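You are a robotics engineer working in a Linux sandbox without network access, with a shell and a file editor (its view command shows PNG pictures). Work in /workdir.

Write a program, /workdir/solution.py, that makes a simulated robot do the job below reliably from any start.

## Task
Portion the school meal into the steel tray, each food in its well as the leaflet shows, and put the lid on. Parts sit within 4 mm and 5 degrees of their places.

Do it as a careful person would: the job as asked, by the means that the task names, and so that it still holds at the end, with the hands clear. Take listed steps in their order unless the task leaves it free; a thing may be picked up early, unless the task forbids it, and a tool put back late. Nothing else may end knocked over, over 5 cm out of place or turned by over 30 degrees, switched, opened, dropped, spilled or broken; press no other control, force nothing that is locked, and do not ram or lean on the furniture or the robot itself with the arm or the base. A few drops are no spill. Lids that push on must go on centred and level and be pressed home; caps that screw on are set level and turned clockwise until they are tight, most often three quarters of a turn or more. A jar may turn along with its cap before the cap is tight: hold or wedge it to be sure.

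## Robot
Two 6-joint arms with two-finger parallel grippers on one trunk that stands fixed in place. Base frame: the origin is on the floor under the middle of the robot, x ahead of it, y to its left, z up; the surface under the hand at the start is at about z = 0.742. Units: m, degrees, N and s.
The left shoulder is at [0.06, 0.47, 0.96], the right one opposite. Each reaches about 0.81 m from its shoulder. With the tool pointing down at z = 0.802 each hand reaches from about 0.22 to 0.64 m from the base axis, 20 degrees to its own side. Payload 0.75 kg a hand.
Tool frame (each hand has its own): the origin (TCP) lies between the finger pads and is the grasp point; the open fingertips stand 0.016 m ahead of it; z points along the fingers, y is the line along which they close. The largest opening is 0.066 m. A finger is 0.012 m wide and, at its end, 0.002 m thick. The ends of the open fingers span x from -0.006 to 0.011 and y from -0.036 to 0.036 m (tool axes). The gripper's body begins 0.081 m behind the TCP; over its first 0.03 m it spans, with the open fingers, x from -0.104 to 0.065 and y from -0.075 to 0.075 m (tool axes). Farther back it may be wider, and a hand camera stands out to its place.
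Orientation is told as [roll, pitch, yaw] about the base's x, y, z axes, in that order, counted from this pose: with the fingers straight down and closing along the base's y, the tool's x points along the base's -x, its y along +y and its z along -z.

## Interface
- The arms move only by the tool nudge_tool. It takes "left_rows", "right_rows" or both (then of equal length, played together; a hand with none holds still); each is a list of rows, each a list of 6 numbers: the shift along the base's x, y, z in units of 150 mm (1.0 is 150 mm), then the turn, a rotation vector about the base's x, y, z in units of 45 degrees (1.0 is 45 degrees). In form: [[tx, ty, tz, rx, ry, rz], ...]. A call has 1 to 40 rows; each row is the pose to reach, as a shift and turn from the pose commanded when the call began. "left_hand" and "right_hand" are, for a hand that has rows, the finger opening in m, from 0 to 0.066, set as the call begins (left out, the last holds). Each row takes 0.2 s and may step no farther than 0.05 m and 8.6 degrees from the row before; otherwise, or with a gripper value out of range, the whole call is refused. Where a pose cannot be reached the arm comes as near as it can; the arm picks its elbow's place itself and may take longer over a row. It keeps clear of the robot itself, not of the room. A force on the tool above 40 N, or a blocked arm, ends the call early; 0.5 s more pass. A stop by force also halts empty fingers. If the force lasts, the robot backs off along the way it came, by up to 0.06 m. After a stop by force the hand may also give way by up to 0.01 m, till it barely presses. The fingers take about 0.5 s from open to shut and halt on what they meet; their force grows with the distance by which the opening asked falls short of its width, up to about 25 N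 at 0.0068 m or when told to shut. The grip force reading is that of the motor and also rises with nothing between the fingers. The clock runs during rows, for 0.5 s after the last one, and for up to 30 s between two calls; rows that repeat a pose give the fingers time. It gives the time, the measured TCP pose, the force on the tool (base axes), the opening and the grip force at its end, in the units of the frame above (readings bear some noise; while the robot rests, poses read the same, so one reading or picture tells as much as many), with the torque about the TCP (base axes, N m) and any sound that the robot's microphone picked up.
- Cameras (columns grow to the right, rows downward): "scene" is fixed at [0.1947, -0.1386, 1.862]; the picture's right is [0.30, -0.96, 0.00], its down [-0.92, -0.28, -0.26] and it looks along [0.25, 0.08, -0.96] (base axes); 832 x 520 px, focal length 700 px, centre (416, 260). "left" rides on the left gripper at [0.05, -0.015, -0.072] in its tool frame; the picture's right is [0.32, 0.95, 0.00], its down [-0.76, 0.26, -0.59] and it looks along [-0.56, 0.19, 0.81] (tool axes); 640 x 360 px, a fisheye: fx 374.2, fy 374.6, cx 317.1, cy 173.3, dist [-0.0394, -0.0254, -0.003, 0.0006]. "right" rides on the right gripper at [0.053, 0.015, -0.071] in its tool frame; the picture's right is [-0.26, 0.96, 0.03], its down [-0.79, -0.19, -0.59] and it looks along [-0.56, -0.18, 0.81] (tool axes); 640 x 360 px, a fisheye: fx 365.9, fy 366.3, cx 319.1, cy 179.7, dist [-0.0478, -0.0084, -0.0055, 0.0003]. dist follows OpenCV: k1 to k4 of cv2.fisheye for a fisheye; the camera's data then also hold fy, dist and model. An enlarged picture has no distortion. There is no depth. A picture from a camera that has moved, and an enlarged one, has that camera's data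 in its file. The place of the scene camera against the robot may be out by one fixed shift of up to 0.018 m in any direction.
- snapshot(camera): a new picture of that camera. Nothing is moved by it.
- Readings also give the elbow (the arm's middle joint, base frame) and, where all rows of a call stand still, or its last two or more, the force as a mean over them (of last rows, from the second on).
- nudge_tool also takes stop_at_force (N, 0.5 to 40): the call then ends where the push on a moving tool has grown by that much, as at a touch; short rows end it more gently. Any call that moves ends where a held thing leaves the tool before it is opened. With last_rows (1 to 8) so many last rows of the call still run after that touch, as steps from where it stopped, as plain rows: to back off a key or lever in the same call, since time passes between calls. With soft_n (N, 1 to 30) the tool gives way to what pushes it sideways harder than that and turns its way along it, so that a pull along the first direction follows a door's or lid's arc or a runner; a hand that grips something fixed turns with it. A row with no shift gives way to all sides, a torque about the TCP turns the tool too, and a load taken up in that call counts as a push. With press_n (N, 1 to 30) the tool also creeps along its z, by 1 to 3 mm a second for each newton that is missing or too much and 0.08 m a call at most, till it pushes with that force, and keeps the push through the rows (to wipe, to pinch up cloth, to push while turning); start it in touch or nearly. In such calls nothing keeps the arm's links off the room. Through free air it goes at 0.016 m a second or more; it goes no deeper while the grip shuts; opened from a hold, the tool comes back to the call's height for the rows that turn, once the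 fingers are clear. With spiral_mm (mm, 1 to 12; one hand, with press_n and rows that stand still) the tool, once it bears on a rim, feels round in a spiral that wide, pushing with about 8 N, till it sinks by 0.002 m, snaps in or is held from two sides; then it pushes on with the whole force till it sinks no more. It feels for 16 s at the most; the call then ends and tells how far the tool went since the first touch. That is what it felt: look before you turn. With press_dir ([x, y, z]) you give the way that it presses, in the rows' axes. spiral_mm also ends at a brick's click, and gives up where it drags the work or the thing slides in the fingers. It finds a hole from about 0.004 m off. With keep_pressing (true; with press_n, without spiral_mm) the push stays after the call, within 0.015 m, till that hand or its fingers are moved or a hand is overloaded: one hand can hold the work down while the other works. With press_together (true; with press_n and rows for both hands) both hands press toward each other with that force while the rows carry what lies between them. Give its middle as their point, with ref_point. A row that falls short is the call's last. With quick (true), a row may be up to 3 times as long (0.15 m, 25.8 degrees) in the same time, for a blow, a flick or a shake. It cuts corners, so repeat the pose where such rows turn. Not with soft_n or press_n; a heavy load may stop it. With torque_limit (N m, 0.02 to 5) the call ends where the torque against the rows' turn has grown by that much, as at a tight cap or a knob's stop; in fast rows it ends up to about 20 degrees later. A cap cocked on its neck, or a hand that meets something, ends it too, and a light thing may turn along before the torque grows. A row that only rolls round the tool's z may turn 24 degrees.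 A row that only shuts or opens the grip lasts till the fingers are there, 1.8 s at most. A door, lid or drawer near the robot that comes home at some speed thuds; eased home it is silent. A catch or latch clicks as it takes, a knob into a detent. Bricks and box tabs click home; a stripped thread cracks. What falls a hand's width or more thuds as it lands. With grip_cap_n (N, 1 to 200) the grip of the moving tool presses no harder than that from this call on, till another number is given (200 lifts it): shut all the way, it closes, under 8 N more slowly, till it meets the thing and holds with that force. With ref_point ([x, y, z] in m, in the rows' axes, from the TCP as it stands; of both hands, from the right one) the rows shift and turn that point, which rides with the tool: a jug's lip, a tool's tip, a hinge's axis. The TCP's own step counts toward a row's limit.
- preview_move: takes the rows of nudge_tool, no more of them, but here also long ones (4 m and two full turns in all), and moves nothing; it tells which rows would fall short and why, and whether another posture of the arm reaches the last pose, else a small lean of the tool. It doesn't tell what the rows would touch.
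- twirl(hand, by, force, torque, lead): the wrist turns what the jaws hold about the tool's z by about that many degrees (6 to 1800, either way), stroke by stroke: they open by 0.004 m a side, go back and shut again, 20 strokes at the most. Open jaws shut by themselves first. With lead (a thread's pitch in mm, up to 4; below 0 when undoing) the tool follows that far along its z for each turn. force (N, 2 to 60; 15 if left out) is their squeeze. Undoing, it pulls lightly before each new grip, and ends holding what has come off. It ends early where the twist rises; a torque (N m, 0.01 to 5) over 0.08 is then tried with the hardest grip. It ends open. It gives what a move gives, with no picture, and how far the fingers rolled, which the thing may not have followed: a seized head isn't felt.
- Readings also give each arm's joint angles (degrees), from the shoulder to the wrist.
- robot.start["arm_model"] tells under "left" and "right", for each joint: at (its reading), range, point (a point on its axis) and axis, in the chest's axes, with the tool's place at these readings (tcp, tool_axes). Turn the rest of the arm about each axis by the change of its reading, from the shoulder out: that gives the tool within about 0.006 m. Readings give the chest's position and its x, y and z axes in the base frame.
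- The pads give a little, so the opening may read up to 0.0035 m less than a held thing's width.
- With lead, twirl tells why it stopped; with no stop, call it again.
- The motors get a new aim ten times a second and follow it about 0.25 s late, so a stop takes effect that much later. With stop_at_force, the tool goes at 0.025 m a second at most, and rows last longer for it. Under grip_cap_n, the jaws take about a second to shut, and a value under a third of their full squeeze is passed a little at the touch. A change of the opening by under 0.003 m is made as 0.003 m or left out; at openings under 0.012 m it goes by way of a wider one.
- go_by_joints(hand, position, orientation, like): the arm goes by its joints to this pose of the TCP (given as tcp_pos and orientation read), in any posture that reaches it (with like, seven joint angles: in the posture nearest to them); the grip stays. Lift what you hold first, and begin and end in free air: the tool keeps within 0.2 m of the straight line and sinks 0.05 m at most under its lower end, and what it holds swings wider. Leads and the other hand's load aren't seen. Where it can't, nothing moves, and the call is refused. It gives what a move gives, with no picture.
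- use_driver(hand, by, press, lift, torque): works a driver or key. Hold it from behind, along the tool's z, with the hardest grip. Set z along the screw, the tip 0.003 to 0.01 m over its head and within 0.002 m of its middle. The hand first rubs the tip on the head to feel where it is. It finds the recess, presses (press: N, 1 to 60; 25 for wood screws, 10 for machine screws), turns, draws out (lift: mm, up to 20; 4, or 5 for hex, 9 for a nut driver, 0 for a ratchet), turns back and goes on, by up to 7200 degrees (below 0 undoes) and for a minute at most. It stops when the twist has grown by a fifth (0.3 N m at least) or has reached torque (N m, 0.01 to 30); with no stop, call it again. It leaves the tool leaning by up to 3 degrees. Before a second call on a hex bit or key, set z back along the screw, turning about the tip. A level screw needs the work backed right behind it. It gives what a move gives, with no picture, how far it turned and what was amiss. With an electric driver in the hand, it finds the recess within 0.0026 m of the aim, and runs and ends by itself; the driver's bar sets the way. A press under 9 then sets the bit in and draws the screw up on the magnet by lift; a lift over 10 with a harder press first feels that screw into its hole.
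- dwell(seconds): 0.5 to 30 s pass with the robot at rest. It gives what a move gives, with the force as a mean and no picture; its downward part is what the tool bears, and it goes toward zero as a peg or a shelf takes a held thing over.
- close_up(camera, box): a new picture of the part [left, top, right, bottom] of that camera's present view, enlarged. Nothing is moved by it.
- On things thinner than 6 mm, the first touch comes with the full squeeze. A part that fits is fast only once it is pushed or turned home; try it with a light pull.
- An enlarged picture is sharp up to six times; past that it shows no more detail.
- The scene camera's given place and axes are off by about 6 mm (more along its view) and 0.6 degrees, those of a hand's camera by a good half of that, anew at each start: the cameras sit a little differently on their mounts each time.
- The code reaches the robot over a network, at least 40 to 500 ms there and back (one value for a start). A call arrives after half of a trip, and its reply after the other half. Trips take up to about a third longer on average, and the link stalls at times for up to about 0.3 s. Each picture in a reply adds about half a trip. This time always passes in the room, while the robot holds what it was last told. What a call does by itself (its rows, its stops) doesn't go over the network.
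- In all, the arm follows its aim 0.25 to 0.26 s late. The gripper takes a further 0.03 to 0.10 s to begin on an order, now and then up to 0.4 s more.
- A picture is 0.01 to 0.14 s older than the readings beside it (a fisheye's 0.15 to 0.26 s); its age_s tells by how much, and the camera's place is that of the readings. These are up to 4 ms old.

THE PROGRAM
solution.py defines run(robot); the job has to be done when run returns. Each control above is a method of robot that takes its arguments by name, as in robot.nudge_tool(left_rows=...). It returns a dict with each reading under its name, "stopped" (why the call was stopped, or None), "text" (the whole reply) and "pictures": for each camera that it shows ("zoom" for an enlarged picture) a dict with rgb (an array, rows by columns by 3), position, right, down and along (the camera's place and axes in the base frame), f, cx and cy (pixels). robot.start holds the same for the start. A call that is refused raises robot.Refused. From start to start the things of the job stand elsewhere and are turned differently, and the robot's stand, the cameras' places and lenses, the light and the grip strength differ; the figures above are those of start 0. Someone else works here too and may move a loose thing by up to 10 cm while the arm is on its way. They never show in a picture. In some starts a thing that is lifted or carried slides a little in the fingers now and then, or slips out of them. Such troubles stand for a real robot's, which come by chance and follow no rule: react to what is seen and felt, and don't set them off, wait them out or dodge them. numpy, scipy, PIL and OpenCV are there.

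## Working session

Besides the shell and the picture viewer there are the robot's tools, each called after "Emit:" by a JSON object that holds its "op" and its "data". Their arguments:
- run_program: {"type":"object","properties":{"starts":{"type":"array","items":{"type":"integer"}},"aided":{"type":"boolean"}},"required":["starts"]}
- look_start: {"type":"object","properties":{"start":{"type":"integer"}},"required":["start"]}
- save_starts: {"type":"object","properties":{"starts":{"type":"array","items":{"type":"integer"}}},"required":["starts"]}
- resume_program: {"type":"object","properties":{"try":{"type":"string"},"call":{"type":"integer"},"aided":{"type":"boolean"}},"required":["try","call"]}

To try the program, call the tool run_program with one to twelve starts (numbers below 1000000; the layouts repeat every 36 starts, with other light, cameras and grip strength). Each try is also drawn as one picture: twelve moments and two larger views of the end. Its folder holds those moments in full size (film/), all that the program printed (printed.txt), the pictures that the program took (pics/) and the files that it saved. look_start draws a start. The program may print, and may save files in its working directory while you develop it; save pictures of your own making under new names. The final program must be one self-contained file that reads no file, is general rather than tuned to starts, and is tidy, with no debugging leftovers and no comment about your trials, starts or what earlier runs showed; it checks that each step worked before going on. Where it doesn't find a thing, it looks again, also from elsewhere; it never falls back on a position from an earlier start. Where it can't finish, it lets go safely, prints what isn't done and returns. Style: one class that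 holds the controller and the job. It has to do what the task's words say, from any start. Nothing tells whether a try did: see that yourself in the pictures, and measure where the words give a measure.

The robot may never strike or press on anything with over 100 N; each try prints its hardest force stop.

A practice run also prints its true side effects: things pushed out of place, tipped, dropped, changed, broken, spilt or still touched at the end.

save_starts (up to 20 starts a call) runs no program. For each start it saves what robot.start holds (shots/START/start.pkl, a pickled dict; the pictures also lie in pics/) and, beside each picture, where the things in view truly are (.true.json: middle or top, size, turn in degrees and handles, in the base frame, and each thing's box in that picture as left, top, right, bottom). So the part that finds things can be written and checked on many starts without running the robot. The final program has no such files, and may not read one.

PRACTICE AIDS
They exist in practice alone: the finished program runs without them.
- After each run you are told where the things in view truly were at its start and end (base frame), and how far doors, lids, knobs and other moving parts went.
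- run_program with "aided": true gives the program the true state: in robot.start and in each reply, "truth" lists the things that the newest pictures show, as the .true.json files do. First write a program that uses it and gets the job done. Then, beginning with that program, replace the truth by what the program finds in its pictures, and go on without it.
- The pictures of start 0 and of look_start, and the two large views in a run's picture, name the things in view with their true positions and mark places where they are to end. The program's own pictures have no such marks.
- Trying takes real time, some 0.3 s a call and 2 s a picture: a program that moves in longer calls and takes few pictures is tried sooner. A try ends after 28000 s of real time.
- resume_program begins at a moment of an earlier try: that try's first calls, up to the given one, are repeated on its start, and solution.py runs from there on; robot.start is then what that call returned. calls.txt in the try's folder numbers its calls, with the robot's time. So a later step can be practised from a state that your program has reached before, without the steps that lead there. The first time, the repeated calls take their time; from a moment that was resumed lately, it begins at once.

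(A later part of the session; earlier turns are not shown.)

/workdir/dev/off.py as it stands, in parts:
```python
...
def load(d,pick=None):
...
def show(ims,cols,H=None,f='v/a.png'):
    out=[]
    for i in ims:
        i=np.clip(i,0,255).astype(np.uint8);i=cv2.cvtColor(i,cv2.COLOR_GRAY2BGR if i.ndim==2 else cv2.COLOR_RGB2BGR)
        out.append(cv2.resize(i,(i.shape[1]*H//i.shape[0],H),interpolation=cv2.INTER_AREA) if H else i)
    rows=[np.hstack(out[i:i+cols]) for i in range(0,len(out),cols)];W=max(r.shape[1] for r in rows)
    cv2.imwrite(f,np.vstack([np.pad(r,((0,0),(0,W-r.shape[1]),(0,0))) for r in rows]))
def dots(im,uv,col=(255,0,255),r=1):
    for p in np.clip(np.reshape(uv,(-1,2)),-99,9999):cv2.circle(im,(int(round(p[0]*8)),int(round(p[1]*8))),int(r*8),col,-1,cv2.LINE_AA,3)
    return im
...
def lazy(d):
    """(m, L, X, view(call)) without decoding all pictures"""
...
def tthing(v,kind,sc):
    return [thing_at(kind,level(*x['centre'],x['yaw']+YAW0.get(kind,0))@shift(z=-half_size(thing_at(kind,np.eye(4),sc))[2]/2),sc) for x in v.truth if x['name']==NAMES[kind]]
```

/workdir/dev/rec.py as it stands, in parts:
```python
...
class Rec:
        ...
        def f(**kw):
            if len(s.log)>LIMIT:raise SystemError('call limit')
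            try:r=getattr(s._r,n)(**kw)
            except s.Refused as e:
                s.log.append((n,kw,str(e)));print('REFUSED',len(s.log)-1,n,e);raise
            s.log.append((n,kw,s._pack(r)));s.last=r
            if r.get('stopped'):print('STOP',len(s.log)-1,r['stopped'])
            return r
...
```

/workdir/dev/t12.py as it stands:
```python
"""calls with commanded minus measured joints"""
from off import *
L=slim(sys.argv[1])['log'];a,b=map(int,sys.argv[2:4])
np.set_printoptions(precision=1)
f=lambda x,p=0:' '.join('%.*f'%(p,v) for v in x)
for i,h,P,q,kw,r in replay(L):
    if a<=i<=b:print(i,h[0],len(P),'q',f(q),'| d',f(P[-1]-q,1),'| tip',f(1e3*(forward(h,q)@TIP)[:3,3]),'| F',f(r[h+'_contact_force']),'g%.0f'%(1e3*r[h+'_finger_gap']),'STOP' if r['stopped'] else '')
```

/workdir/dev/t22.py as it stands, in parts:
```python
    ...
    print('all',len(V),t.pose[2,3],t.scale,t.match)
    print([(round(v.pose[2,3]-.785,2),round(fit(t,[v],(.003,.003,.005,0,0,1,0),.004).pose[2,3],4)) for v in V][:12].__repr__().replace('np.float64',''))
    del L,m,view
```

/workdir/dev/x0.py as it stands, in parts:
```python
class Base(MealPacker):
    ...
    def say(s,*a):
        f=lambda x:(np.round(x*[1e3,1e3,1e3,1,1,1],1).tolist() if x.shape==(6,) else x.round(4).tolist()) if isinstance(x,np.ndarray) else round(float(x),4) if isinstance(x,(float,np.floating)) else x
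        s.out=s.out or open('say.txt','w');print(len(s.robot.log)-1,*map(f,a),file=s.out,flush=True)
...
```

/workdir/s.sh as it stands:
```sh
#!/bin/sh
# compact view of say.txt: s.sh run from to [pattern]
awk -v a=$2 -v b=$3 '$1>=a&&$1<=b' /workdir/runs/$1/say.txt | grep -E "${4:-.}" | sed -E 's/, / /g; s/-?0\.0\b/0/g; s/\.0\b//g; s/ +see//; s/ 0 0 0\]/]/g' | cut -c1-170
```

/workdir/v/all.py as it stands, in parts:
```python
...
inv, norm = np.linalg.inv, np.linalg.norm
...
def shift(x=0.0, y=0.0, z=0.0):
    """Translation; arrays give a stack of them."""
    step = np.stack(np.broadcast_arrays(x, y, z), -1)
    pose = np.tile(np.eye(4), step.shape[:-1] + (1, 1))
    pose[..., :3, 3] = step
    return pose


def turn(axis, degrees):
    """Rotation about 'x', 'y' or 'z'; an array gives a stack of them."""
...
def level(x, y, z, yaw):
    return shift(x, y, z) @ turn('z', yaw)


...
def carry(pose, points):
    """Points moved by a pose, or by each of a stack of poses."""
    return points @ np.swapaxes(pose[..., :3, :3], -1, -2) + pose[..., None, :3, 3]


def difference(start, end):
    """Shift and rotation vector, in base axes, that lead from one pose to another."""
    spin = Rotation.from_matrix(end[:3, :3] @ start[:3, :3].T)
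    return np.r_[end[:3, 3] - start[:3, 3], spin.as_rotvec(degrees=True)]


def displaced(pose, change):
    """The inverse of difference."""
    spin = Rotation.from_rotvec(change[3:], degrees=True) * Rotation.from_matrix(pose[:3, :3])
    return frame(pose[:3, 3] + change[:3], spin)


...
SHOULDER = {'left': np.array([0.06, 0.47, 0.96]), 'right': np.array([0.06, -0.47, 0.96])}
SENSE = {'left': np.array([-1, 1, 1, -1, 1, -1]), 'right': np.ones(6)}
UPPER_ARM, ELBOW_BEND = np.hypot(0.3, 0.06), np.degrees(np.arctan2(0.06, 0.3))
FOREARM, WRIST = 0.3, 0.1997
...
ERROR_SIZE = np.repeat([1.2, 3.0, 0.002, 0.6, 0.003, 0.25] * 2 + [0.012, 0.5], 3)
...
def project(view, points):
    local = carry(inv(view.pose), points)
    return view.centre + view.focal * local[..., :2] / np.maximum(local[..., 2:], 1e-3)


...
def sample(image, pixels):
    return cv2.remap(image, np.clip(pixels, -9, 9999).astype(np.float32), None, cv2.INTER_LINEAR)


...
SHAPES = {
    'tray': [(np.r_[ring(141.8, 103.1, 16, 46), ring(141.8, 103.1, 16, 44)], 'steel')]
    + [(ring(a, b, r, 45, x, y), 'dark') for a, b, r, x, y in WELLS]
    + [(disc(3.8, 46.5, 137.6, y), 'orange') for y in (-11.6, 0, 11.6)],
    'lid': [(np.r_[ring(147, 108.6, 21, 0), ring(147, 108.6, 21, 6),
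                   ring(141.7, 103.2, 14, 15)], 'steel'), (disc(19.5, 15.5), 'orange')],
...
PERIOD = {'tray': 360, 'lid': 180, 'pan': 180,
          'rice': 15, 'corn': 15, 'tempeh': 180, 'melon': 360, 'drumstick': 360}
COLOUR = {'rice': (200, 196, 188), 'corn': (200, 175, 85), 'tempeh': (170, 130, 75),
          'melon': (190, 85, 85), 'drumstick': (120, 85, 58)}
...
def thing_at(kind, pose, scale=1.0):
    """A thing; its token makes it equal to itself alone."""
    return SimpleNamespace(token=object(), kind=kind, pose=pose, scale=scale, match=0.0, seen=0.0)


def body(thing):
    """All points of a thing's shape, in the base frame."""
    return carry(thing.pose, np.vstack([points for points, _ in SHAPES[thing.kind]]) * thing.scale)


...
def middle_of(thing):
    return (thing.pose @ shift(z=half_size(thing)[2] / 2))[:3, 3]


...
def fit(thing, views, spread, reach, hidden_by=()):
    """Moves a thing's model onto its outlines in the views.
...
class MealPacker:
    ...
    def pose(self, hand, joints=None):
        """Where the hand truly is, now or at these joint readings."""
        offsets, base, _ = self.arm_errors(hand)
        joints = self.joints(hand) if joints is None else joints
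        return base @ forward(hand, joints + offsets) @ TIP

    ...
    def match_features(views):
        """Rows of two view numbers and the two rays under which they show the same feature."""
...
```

```bash
cd /workdir/dev; cat > mk3.py <<'E'
"""benchmark of hand views of the whole tray"""
from off import *
B=[]
for d in sys.argv[1:]:
    m,L,X,view=lazy(d);TT=[(c,b) for c,a,b in X if b.kind=='tray'];sc=TT[0][1].scale;z=TT[0][1].pose[2,3];n=0
    for i in m.pics[24:]:
        if L[i][1]['camera']!='right':continue
        tr=SimpleNamespace(truth=L[i][2]['truth']);T=tthing(tr,'tray',sc);Ld=tthing(tr,'lid',sc)
        if not T or (Ld and norm((Ld[0].pose-T[0].pose)[:2,3])<.2):continue
        v=view(i)
        if v.pose[2,3]<.95 or sample(v.mask,project(v,body(T[0])[None])).mean()<.75 or norm(project(v,middle_of(T[0])[None])-320)>90:continue
        del v.rgb;v.gain=m.gain['right'];v.truth=None;T[0].pose[2,3]=z;n+=1
        if n>14:break
        B.append(SimpleNamespace(run=d.split('t')[-1],v=v,T=T[0],hide=Ld,foods=[f for k in COLOUR for f in tthing(tr,k,sc)]))
pickle.dump(B,open('v/trays.pkl','wb'));print(len(B))
E
python mk3.py runs/026_start{11,14,15,100,101,102,103}; cat > t47.py <<'E'
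from off import *
import off
B=pickle.load(open('v/trays.pkl','rb'))
def dev(b):return SimpleNamespace(**vars(b.v),rgb=(b.v.raw*b.v.gain).astype(np.float32))
def evaluate(tag,f,verbose=False):
    rng=np.random.default_rng(0);R={}
    for b in B:
        g=thing_at('tray',b.G@b.T.pose@level(*rng.normal(0,.0015,2),0,rng.normal(0,.8)),b.T.scale);b.fit=t=f(g,b)
        e=difference(b.T.pose,t.pose)[[0,1,5]]*[1e3,1e3,1];R.setdefault(b.run,[]).append([*e,t.match,hash(b.T.pose.tobytes())%9973])
    A=[];W=[]
    for k,r in R.items():
        r=np.array(r);r[:,:3]-=np.median(r[:,:3],0);A.append(r)
        for h in set(r[:,4]):
            q=r[r[:,4]==h,:3]
            if len(q)>1:W.append((q-q.mean(0))*(len(q)/(len(q)-1))**.5)
        if verbose:print(k,r[:,:3].std(0),r[:,3].mean().round(2))
    A=np.vstack(A);print(tag,'rms',np.sqrt((A[:,:3]**2).mean(0)),'max',np.abs(A[:,:3]).max(0),'same',np.vstack(W).std(0),'match',np.percentile(A[:,3],[0,50]),flush=True)
for b in B:b.G=np.eye(4)
if not os.path.exists('v/G.pkl'):
    evaluate('init',lambda g,b:fit(fit(g,[dev(b)],(.01,.01,0,0,0,3,0),.015,b.hide),[dev(b)],(.01,.01,0,0,0,3,0),.006,b.hide))
    pickle.dump({k:shift(*np.median([(b.fit.pose-b.T.pose)[:3,3] for b in B if b.run==k],0)) for k in {b.run for b in B}},open('v/G.pkl','wb'))
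GG=pickle.load(open('v/G.pkl','rb'))
for b in B:b.G=GG[b.run]
std=lambda g,b:fit(g,[dev(b)],(.004,.004,0,0,0,1.5,0),.008,b.hide)
if __name__=='__main__':
    evaluate('now',std,True);ims=[]
    for k in ('101','100'):
        b=[b for b in B if b.run==k][-2];x,y=np.meshgrid(np.arange(-.16,.16,.0004),np.arange(.12,-.12,-.0004));P=b.fit.pose
        im=sample(dev(b).rgb,project(b.v,carry(P,np.dstack([x,y,0*x+.045])*b.T.scale)));im=(255*(im/255).clip(0,1)**.7).astype(np.uint8)
        for p,_ in SHAPES['tray']:dots(im,(p[:,:2]*[1,-1]+[.16,.12])/.0004)
        ims.append(im)
    show(ims,2)
E
python t47.py
```

```text
98
init rms [0.43 0.46 0.27] max [1.5  1.27 0.75] same [0.33 0.3  0.07] match [0.63 0.78]
11 [0.19 0.35 0.07] 0.77
14 [0.26 0.36 0.18] 0.82
15 [0.47 0.4  0.2 ] 0.71
100 [0.27 0.3  0.19] 0.8
101 [0.69 0.88 0.22] 0.73
102 [0.21 0.39 0.3 ] 0.87
103 [0.54 0.32 0.42] 0.75
now rms [0.43 0.48 0.27] max [1.47 1.54 0.75] same [0.35 0.31 0.07] match [0.63 0.78]
```

View /workdir/v/a.png

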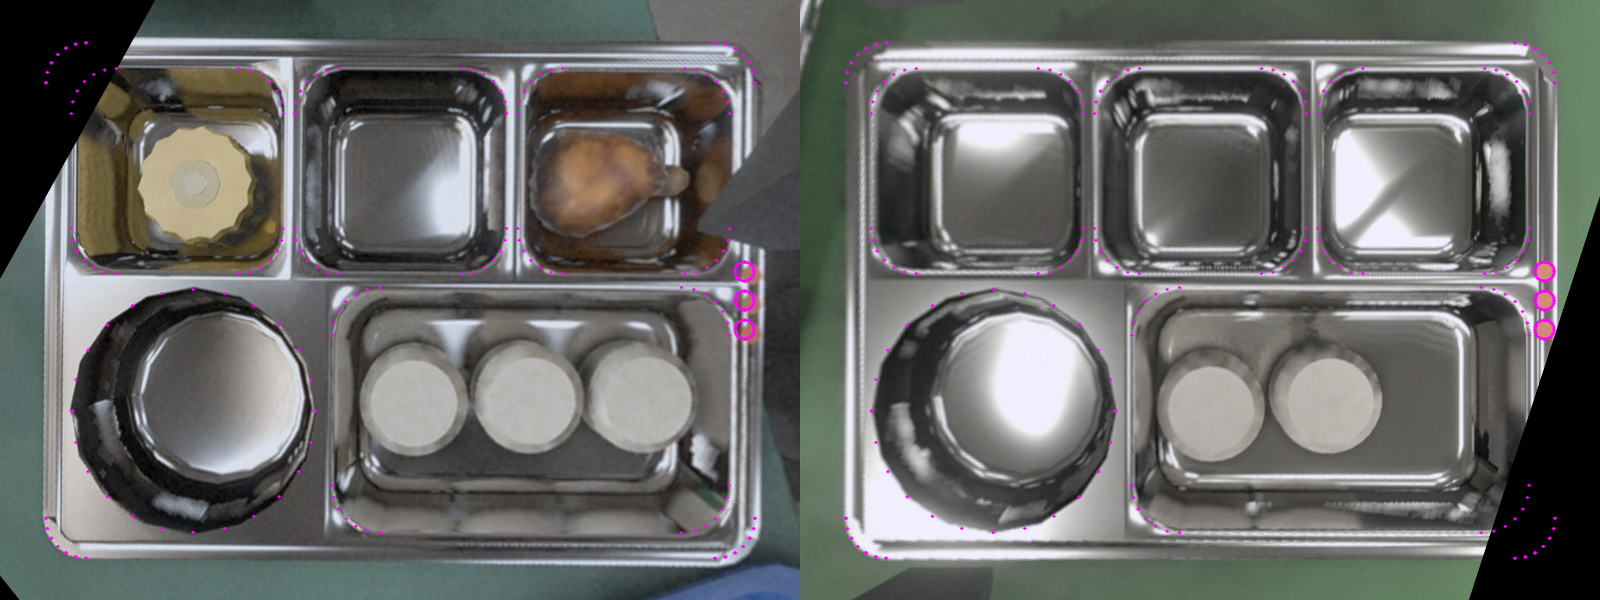

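```bash
cd /workdir; ./s.sh 026_start101 0 100 'vessels|tray' | cut -c1-100; cd dev; cat > t48.py <<'E'
"""error budget of the aim: in-hand measure (at hover and low), and settle, in base axes"""
from off import *
import re
for d in sys.argv[1:]:
    rows=[];last=[]
    for line in open(d+'/say.txt'):
        w=line.split();V=[eval(x) for x in re.findall(r'\[[^\[\]()]*\]',line)]
        if w[1]=='==':kind=w[2];h=w[3];last=[]
        if w[1]=='see' and len(V)==2:last.append(V[1])
        if w[1]=='down' and 'tray' not in line and h=='right' and len(last)>2:rows.append('%s %.0f,%.0f,%.0f/%.0f,%.0f,%.0f'%(kind[:2],*last[-2][:3],*last[-1][:3]))
    print(d[-3:],' '.join(rows).replace('-0','0'))
E
python t48.py runs/026_start{11,14,15,100,101,102,103}
```

```text
50 vessels 0.7396 0.9823 0.7408 0.9794 0.7878 0.9791
59 vessels 0.7392 0.9829 0.7392 0.9815 0.7878 0.9791
59 tray 0.7392 0.982 0.7392 0.986
77 tray m0.84 s2.78 [0.1 -0.4 0 0 0 0.1] err [0 0 0 0 0 -1.3]
85 slide tray right 0.2406 [-90 45 0] [0.1345 -0.0432 0.0285]
89 tray m0.90 s0.87 [0.2 0.3 0] err [-0.2 -0.3 0 0 0 -1.3]
t11 ri 1,2,0/0,2,0 co 0,1,-2/0,0,-1 me 0,0,0/0,0,0 te 0,-1,2/0,-1,1 te 0,0,2/0,-1,1
t14 ri -2,-1,1/-3,-1,2 ri -2,0,1/-3,-2,2 ri -1,-2,1/-2,-2,2 ri -1,-1,0/-1,-2,0 co -1,-1,0/-1,-1,0 dr 0,-1,1/0,0,1 me -1,-1,2/-1,-2,1 te -1,-1,2/-1,-1,2 te 0,-1,0/0,0,-1
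t15 ri -5,0,-1/-4,0,-2 ri 0,0,0/0,0,0 ri -1,-2,0/0,-3,0 ri -1,0,-1/0,1,-1 co 0,0,-2/-1,1,-3 dr 0,1,-2/0,0,-2 me 0,0,-1/1,0,-1 te 0,0,0/0,1,0 te 0,1,0/0,0,1 te 0,0,0/0,0,0
100 ri 88,34,0/1,-1,1 ri -1,-1,2/-1,-1,2 ri 2,-1,2/2,-1,2 ri 1,1,1/1,1,1 ri 2,-1,2/3,-1,1 ri 2,-1,1/1,0,2 ri 2,1,1/2,1,1 co 1,0,0/0,1,0 co 1,1,-1/0,2,0 co 2,1,0/1,1,0 dr 1,0,0/2,0,0 me 0,1,2/1,1,2 te 1,2,0/1,2,0 te 1,0,2/1,0,3 ri 2,0,1/1,0,1
101 ri 0,0,-2/0,-1,-2 ri -1,0,-2/0,-1,-1 ri -1,2,-2/0,2,-2 co -1,0,-2/-1,0,-2 dr -2,2,-2/-1,3,-3 dr -1,2,-3/0,1,-4 dr 0,2,-3/0,1,-4 me 0,0,-1/0,0,-1 me -1,-1,0/-1,0,-1 te -2,1,0/-1,1,-1 te -2,1,-1/-2,1,-1 me 1,-2,-2/0,-2,-2 me 0,0,0/1,0,0 me -1,0,-1/-2,-1,0 me -1,0,-1/-1,-1,-1 me -2,-1,-1/-1,-1,-1 ri -1,2,-2/0,2,-1 me 0,0,0/0,1,-1 me -1,0,-1/0,0,0 me 0,0,0/1,0,-1 me 0,0,0/0,1,-1
102 ri 0,1,0/0,1,0 ri -2,-1,0/-2,0,1 ri 0,1,0/-1,1,0 ri 0,1,1/-1,1,1 co 1,1,-2/1,1,-2 dr 0,2,-3/1,2,-3 dr 0,0,0/0,0,-1 me 0,0,0/0,0,0 te 0,1,0/-1,0,0 te 0,0,0/0,0,0
103 ri 1,1,-1/1,1,-1 ri 1,-2,0/0,-2,0 ri 1,1,-3/1,0,-1 co -2,1,-1/-2,1,-2 dr 1,2,-2/1,-2,-4 me 0,0,0/0,0,0 me 0,0,0/0,0,0 te 0,2,-2/-1,3,-4 te -1,0,0/-1,0,0
```

```bash
cd /workdir/dev; python - <<'E'
from t47 import *
evaluate('zfree',lambda g,b:fit(g,[dev(b)],(.004,.004,.004,0,0,1.5,0),.008,b.hide),True)
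for k in GG:print(k,' '.join('%d:%.1f'%(b.v.call,1e3*(b.fit.pose-b.T.pose)[2,3]) for b in B if b.run==k))
E
python t12.py runs/026_start101 420 425
```

```text
11 [0.19 0.34 0.07] 0.78
14 [0.4  0.18 0.18] 0.82
15 [0.44 0.35 0.19] 0.71
100 [0.31 0.45 0.17] 0.82
101 [0.23 0.82 0.23] 0.74
102 [0.22 0.4  0.3 ] 0.87
103 [0.54 0.28 0.42] 0.75
zfree rms [0.37 0.45 0.27] max [1.33 1.49 0.74] same [0.23 0.29 0.05] match [0.63 0.78]
100 53:-0.1 55:-0.9 70:-0.2 72:-1.0 94:-0.8 97:-1.6 145:-0.4 147:-0.9 169:-1.0 172:-1.5 201:-1.0 258:-1.2 286:-1.0 345:-1.0
102 53:0.2 55:0.0 67:0.1 69:0.0 91:-0.4 93:0.1 118:-0.2 148:-0.2 170:-0.1 218:0.1 248:0.0 303:-0.1 354:-0.1 405:0.3
101 53:1.0 56:1.1 71:1.1 74:0.9 96:1.5 98:1.9 126:1.2 179:1.6 230:2.2 283:2.5 308:1.7 310:2.3 368:1.5 396:1.7
11 53:-0.0 55:0.0 69:-0.2 71:-0.0 227:-0.0 274:-0.1 276:0.1 338:-0.2 389:-0.0 450:0.0 460:0.1 462:-0.1 500:0.3 502:0.6
15 53:0.0 55:0.4 69:0.2 94:-0.6 96:-0.5 130:-0.4 156:-0.1 180:-0.6 183:-0.5 249:0.1 331:0.2 391:-0.1 500:-1.3 591:-0.2
103 53:0.1 55:0.3 69:0.2 71:0.5 117:0.5 144:0.1 194:0.1 249:0.2 305:0.5 320:0.3 322:0.4 395:0.3 421:0.3 484:0.1
14 53:-0.0 55:0.7 69:-0.1 71:0.7 94:-1.8 111:-1.7 188:-1.0 215:-1.3 269:-1.7 318:-1.1 370:-1.3 422:-1.3 476:-1.3 486:-1.3
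420 r 3 q 37 35 96 -1 50 48 | d 0.0 -0.8 -0.4 0.2 -0.0 -0.1 | tip 412 -201 758 | F -0 -1 1 g50 
421 r 8 q 38 29 95 -1 57 47 | d 0.1 -1.2 -0.5 0.0 0.4 0.1 | tip 412 -201 810 | F 5 4 -2 g51 
422 r 3 q 37 29 95 -1 56 47 | d 0.1 -1.1 -0.6 0.1 0.9 0.2 | tip 414 -201 810 | F 2 1 0 g66 
424 r 26 q 28 34 53 5 94 83 | d 0.0 -1.1 -0.7 0.2 -0.1 0.1 | tip 500 -209 972 | F -1 0 -1 g66 
```

```bash
cd /workdir/dev; cat > mk4.py <<'E'
"""calibration benchmark: SIFT matches of many views + bearings of truly known things"""
from off import *
for d in sys.argv[1:]:
    m,L,X,view=lazy(d);O=[];V=[view(i) for i in m.pics[:24]]
    for c,a,b in X:
        if L[c][0]!='close_up' or L[c][1]['camera']=='scene' or b.match<.7 or b.seen>1.01 or b.kind not in COLOUR:continue
        v=view(c);T=tthing(v,b.kind,b.scale)
        if not T:continue
        t=min(T,key=lambda t:norm(middle_of(t)-middle_of(b)))
        if norm(middle_of(t)-middle_of(b))<.02:O.append((v.camera,v.joints,carry(inv(v.pose),middle_of(b)[None])[0],middle_of(t),b.kind,c))
    for i in m.pics[24:]:
        if L[i][1]['camera']!='scene' and i<100:
            v=view(i)
            if v.pose[2,3]>.95:V.append(v)
    M=m.match_features(V)
    pickle.dump(dict(V=[SimpleNamespace(camera=v.camera,stated=v.stated,joints=getattr(v,'joints',0),focal=v.focal) for v in V],M=M,O=O,mount=m.mount,errors=m.errors),open('v/cal_%s.pkl'%d.split('t')[-1],'wb'));print(d,len(V),len(M),len(O))
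E
ls -d ../runs/026_start{11,14,15,100,101,102,103} | sed 's#../##' | xargs -P2 -n4 python mk4.py
cat > t49.py <<'E'
from off import *
from scipy.optimize import least_squares
# per arm: 6 offsets, 6 base, 6 camera, then extras
EX=dict(grav=[1.5,1.5,3,3],links=[.001]*4+[.15]*4,ecc=[.15]*12,lens=[.003,.003])
def cam(hand,J,e,mount,ex):
    q=(J+e[:6]);x={};k=18
    for n in EX:
        x[n]=e[k:k+len(EX[n])] if n in ex else np.zeros(len(EX[n]));k+=len(EX[n])*(n in ex)
    R=np.radians(J*SENSE[hand]);fo=.3*np.sin(R[:,1]+R[:,2]);re=fo+.306*np.sin(R[:,1]+.197);s=np.sin(R[:,1]+R[:,2]);c=np.cos(R[:,1]+R[:,2])
    t4=-.1*s*np.sin(R[:,3])*np.sin(R[:,4]);t5=.1*(s*np.cos(R[:,3])*np.cos(R[:,4])+c*np.sin(R[:,4]))
    q=q*SENSE[hand]+np.c_[0*s,(re-.35)*x['grav'][0],(fo-.25)*x['grav'][1],t4*x['grav'][2],t5*x['grav'][3],0*s]+np.sin(R)*x['ecc'][:6]+np.cos(R)*x['ecc'][6:]
    a,b,c,d,f,g=q.T;l=x['links']
    P=(displaced(shift(*SHOULDER[hand]),e[6:12])@turn('z',a)@turn('x',l[4])@turn('y',b+ELBOW_BEND)@shift(0,l[2],UPPER_ARM+l[0])@turn('z',l[5])@turn('y',c-ELBOW_BEND)@shift(l[3],0,FOREARM+l[1])@turn('x',l[6])@turn('z',d)@turn('x',l[7])@turn('y',f)@turn('z',g)@shift(z=WRIST))
    return P@displaced(mount,e[12:18]),x['lens']
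def size(ex):return np.r_[ERROR_SIZE[:18],*[EX[n] for n in EX if n in ex]]
def obs(D,hand):return [np.array([o[k] for o in D['O'] if o[0]==hand]) for k in(1,2,3)]
def resid(P,loc,true,g):
    ray=np.einsum('nij,nj->ni',P[:,:3,:3],loc);r=carry(displaced(shift(.45,0,.76),g)@shift(-.45,0,-.76),true)-P[:,:3,3]-ray;u=ray/norm(ray,axis=1,keepdims=True)
    return 1e3*(r-u*(r*u).sum(1,keepdims=True))
RUNS='11 14 15 100 101 102 103'.split();DD={k:pickle.load(open('v/cal_%s.pkl'%k,'rb')) for k in RUNS}
def score(D,P):
    _,loc,true=obs(D,'right');s=least_squares(lambda g:np.r_[resid(P,loc,true,g*[.01,.01,.01,.02,.02,.3]).ravel(),g],np.zeros(6),loss='soft_l1')
    return np.sqrt(np.mean(np.minimum(np.sum(s.fun[:-6].reshape(-1,3)**2,1),16)))
if __name__=='__main__':
    print('as run',np.array([score(D,cam('right',obs(D,'right')[0],D['errors'][18:36],D['mount']['right'],())[0]) for D in DD.values()]))
    for ex in ((),('grav',),('links',),('ecc',),('grav','links','ecc')):
        o=[]
        for D in DD.values():
            J,loc,true=obs(D,'right');S=size(ex)
            s=least_squares(lambda e:np.r_[resid(cam('right',J,e*S,D['mount']['right'],ex)[0],loc,true,np.zeros(6)).ravel(),.5*e],0*S,loss='soft_l1')
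            o.append(np.sqrt(np.mean(np.minimum(np.sum(s.fun[:-len(S)].reshape(-1,3)**2,1),16))))
        print('supervised',ex,np.array(o))
E
python t49.py
```

```text
runs/026_start11 32 19790 52
runs/026_start14 34 20452 58
runs/026_start15 34 22613 68
runs/026_start100 34 18447 94
runs/026_start101 34 18870 117
runs/026_start102 34 19324 55
runs/026_start103 32 18972 65
as run [0.73 0.59 0.82 0.61 0.96 0.57 0.81]
supervised () [0.46 0.49 0.68 0.54 0.83 0.52 0.63]
supervised ('grav',) [0.43 0.48 0.66 0.53 0.82 0.49 0.6 ]
supervised ('links',) [0.42 0.48 0.65 0.51 0.81 0.48 0.58]
supervised ('ecc',) [0.43 0.48 0.66 0.53 0.82 0.5  0.61]
supervised ('grav', 'links', 'ecc') [0.41 0.48 0.63 0.5  0.81 0.47 0.56]
```

```bash
cd /workdir/dev; cat > mk5.py <<'E'
"""benchmark of (look, shut, hover, after, overlook) pictures per right-hand transfer"""
from t49 import *
for k in sys.argv[1:]:
    d='runs/026_start'+k;m,L,X,view=lazy(d);D=DD[k];J,loc,true=obs(D,'right');P=cam('right',J,D['errors'][18:36],D['mount']['right'],())[0]
    g=least_squares(lambda g:np.r_[resid(P,loc,true,g*[.01,.01,.01,.02,.02,.3]).ravel(),g],np.zeros(6),loss='soft_l1').x*[.01,.01,.01,.02,.02,.3]
    G=displaced(shift(.45,0,.76),g)@shift(-.45,0,-.76);B=[];tray=[b for c,a,b in X if b.kind=='tray'][0];c0=[c for c,a,b in X if b.kind=='tray'][0]
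    print(k,'tray err',difference(tray.pose,G@tthing(view(c0),'tray',tray.scale)[0].pose)*[1e3,1e3,1e3,1,1,1])
    for line in open(d+'/say.txt'):
        w=line.split()
        if w[1]=='==':kind=w[2];h=w[3];seq=[]
        if w[1]=='see' and w[2] in COLOUR and 'seq' in dir():seq.append(int(w[0]))
        if w[1]=='down' and 'tray' not in line and h=='right' and len(seq)==4:
            V=[view(c) for c in seq[:3]];guess=[a for c,a,b in X if c==seq[0]][0];T=[]
            for v in V:
                del v.rgb;v.gain=m.gain[h];b=[b for c,a,b in X if c==v.call and b.kind==kind][0]
                T.append(G@min(tthing(v,kind,guess.scale),key=lambda t:norm(middle_of(t)-middle_of(b))).pose);v.truth=None
            B.append(SimpleNamespace(run=k,V=V,guess=guess,T=T))
    pickle.dump(B,open('v/chain_%s.pkl'%k,'wb'))
E
echo 11 14 15 100 101 102 103 | xargs -P2 -n4 python mk5.py
cat > t50.py <<'E'
from off import *
B=[b for f in sorted(glob.glob('v/chain_*.pkl')) for b in pickle.load(open(f,'rb'))[:13]]
def dev(v):return SimpleNamespace(**vars(v),rgb=(v.raw*v.gain).astype(np.float32))
def chain(tag,s1,s2,s3):
    R={}
    for b in B:
        v0,v1,v2=map(dev,b.V);f0=fit(b.guess,[v0],np.multiply(s1,[1,1,1,1,1,PERIOD[b.guess.kind]>15,1]),.008);K=[1,1,1,1,1,PERIOD[f0.kind]>15,1]
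        h=thing_at(f0.kind,inv(v1.hand_pose)@f0.pose,f0.scale);h.pose=v1.hand_pose@shift(y=-middle_of(h)[1])@h.pose
        f1=fit(h,[v1],np.multiply(s2,K),.004);h=thing_at(f0.kind,v2.hand_pose@inv(v1.hand_pose)@f1.pose,f1.scale);f2=fit(h,[v2],np.multiply(s3,K),.006)
        e=[]
        for f,t,v in zip((f0,f1,f2),b.T,(v0,v1,v2)):
            y=v.hand_pose[:3,1]*[1,1,0];y/=norm(y);x=np.cross([0,0,1],y);d=1e3*(middle_of(f)-middle_of(thing_at(f.kind,t,b.guess.scale)));e+=[d@x,d@y,d[2]]
        R.setdefault(f0.kind,[]).append(e+[100*(f1.scale/b.guess.scale-1)])
    print(tag,'lateral rms',[np.sqrt(np.mean(np.sum(np.vstack(list(R.values()))[:,i:i+2]**2,1))).round(2) for i in(0,3,6)])
    np.set_printoptions(precision=1)
    for k,r in R.items():print('  ',k[:4],np.mean(r,0),np.std(r,0))
if __name__=='__main__':
    if sys.argv[1]=='a':chain('now',(.003,.003,.0007,0,0,4,0),(.001,.001,.0003,0,0,2,0),(.002,.002,.002,1.4,1.4,2.4,0))
    else:chain('scale',(.003,.003,0,0,0,4,.01),(.002,.002,0,0,0,2,.02),(.002,.002,.002,1.4,1.4,2.4,0))
E
echo a b | xargs -P2 -n1 python t50.py | sed 's/np.float64//g'
```

```text
101 tray err [ 0.8  -0.69  1.28  0.    0.   -0.5 ]
102 tray err [-0.61 -0.07  1.64  0.   -0.   -0.35]
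103 tray err [-0.45 -0.37  0.4  -0.01 -0.   -0.56]
11 tray err [-0.37 -0.18  1.05  0.    0.   -0.06]
14 tray err [ 0.4   0.42 -0.32 -0.   -0.   -0.18]
15 tray err [-1.35 -0.06  1.75  0.    0.    0.11]
100 tray err [-0.91 -0.32 -0.14  0.    0.    0.32]
now lateral rms [(1.29), (1.41), (1.26)]
   rice [-0.   0.  -0.2 -0.1 -0.1 -0.4 -1.2 -0.4 -0.8  0. ] [0.7 0.6 0.5 0.8 0.5 0.6 1.1 0.3 1.  0. ]
   corn [ 0.2  0.3 -0.2 -0.5 -0.1 -0.1  0.4 -0.2  0.6  0. ] [0.6 0.4 0.4 0.8 0.3 0.4 0.7 0.3 0.4 0. ]
   drum [-0.1  0.1 -0.3 -0.1  0.  -0.5  0.1 -0.   0.4  0. ] [0.7 0.5 0.4 0.5 0.7 0.6 0.8 0.4 0.9 0. ]
   melo [ 0.3  0.3  0.2  0.1  0.2 -0.  -0.3  0.4 -0.8  0. ] [2.6 0.3 1.  2.7 0.8 1.  0.6 0.5 0.8 0. ]
   temp [-0.4 -0.3 -1.1 -0.5 -0.  -1.2 -0.3  0.  -1.2  0. ] [0.5 0.3 0.5 0.5 0.4 0.5 0.7 0.5 1.1 0. ]
scale lateral rms [(1.35), (1.09), (1.23)]
   rice [ 0.1  0.1  0.  -0.5  0.  -0.3 -0.7 -0.3 -0.1 -1.6] [0.7 0.6 0.7 0.7 0.5 0.7 1.3 0.4 1.  1.5]
   corn [ 0.1  0.3 -0.4 -0.7 -0.2 -0.4 -0.1 -0.3 -0.1  1.1] [0.6 0.4 0.4 1.  0.3 0.3 1.  0.4 0.5 0.6]
   drum [-0.4  0.1 -0.5 -0.7 -0.  -0.6 -0.6 -0.2 -0.4  1.3] [0.7 0.4 0.4 1.  0.7 0.5 0.9 0.4 0.5 1.3]
   melo [ 0.3  0.3  0.1 -0.1  0.3 -0.1 -0.1  0.4 -0.4 -0.8] [2.7 0.3 1.  0.8 0.5 1.  0.7 0.5 1.  1. ]
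   temp [-0.4 -0.3 -1.2 -0.5 -0.  -1.3 -0.2 -0.  -1.1 -0.3] [0.5 0.3 0.6 0.6 0.4 0.5 0.8 0.4 1.3 1.1]
```

```bash
cd /workdir; ./s.sh 026_start100 395 486 'tray|down|^(454|486)' | cut -c1-90; ./s.sh 026_start101 949 980 'tray|down|^(980)' | cut -c1-90; ./s.sh 026_start100 110 122 | cut -c1-90;  ./s.sh 026_start102 480 490 | cut -c1-90
```

```text
395 down [0.5 -0.4 0.6 0.1 -0.6 0]
401 tray m0.76 s0.92 [-0.3 -0.3 0] err [0.2 0.4 0 0 0 -0.4]
422 down [0.1 0.4 0.6 -0.1 -0.4 0.3]
440 tray m0.93 s0.93 [-0.6 -0.1 0 0 0 -0.3] err [0.8 0.5 0 0 0 -0.1]
448 down [2.8 0.9 1.1 0.1 -0.3 0.1]
454 tray m0.78 s0.92 [0.1 0 0 0 0 0.1] err [0.2 0.4 0 0 0 -0.4]
454 corn m0.90 s2.00 [3.7 1.4 -1.3] err [0 0 0.7]
454 == corn right 7.9156 lean 12
467 tray m0.93 s0.92 [-1.3 0.2 0 0 0 -0.6] err [0.5 0.2 0 0 0 0.2]
480 down [1.5 0.3 0.4 -0.2 -0.6 -0.2]
486 tray m0.81 s0.92 [-0.9 0 0 0 0 -0.3] err [0.1 0.4 0 0 0 -0.1]
486 corn m0.91 s2.00 [4.4 1 -1.1] err [-0.4 0.4 0.6]
486 == corn right 7.1568 lean 6
949 tray m0.64 s0.92 [-0.6 -0.5 0 0 0 0.2] err [0.6 0.5 0 0 0 -1]
963 tray m0.68 s0.82 [-1 -1.9 0 0 0 -1.1] err [-0.3 0.4 0 0 0 -0.9]
974 down [1.1 -0.3 0.6 0.2 -0.1 0.1]
980 tray m0.66 s0.91 [-0.3 -2.7 0 0 0 -0.2] err [-2.1 1.2 0 0 0 -1.7]
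980 melon m0.97 s2.00 [2.2 2 1.3 0 0 0.9] err [0.3 -0.1 -1.6 0 0 -0.6]
980 == melon right 4.9015 lean 12
110 tray m0.12 s0.74 [6.3 0.1 0 0 0 -2.3] err [87.7 33.9 0 0 0 2.4]
116 rice m0.94 s0.82 [0.8 1.4 -1.3 0.5 -0.2 0] err [1 -1.4 1.1 1 0 0]
118 down [0.3 -0.3 -0.3 0.1 0 0]
121 TROUBLE RuntimeError('the tray is no longer where it was') [('portion' 1682) ('serve' 
483 shut 0.0094 32.8 [0.1 0.2 -0.6 0 0.5 -0.1]
485 lid m0.97 s0.64 [1.4 -3.2 -1.4 1.4 1.3 -2.6] err [0.9 -5 -5.2 19 0 0.7]
486 tray m0.57 s0.75 [-1.9 -14.5 0 0 0 -2.7] err [1.9 -4.5 0 0 0 0.4]
490 TROUBLE RuntimeError('the tray is no longer where it was') [('cover' 1695) ('fetch_lid
```

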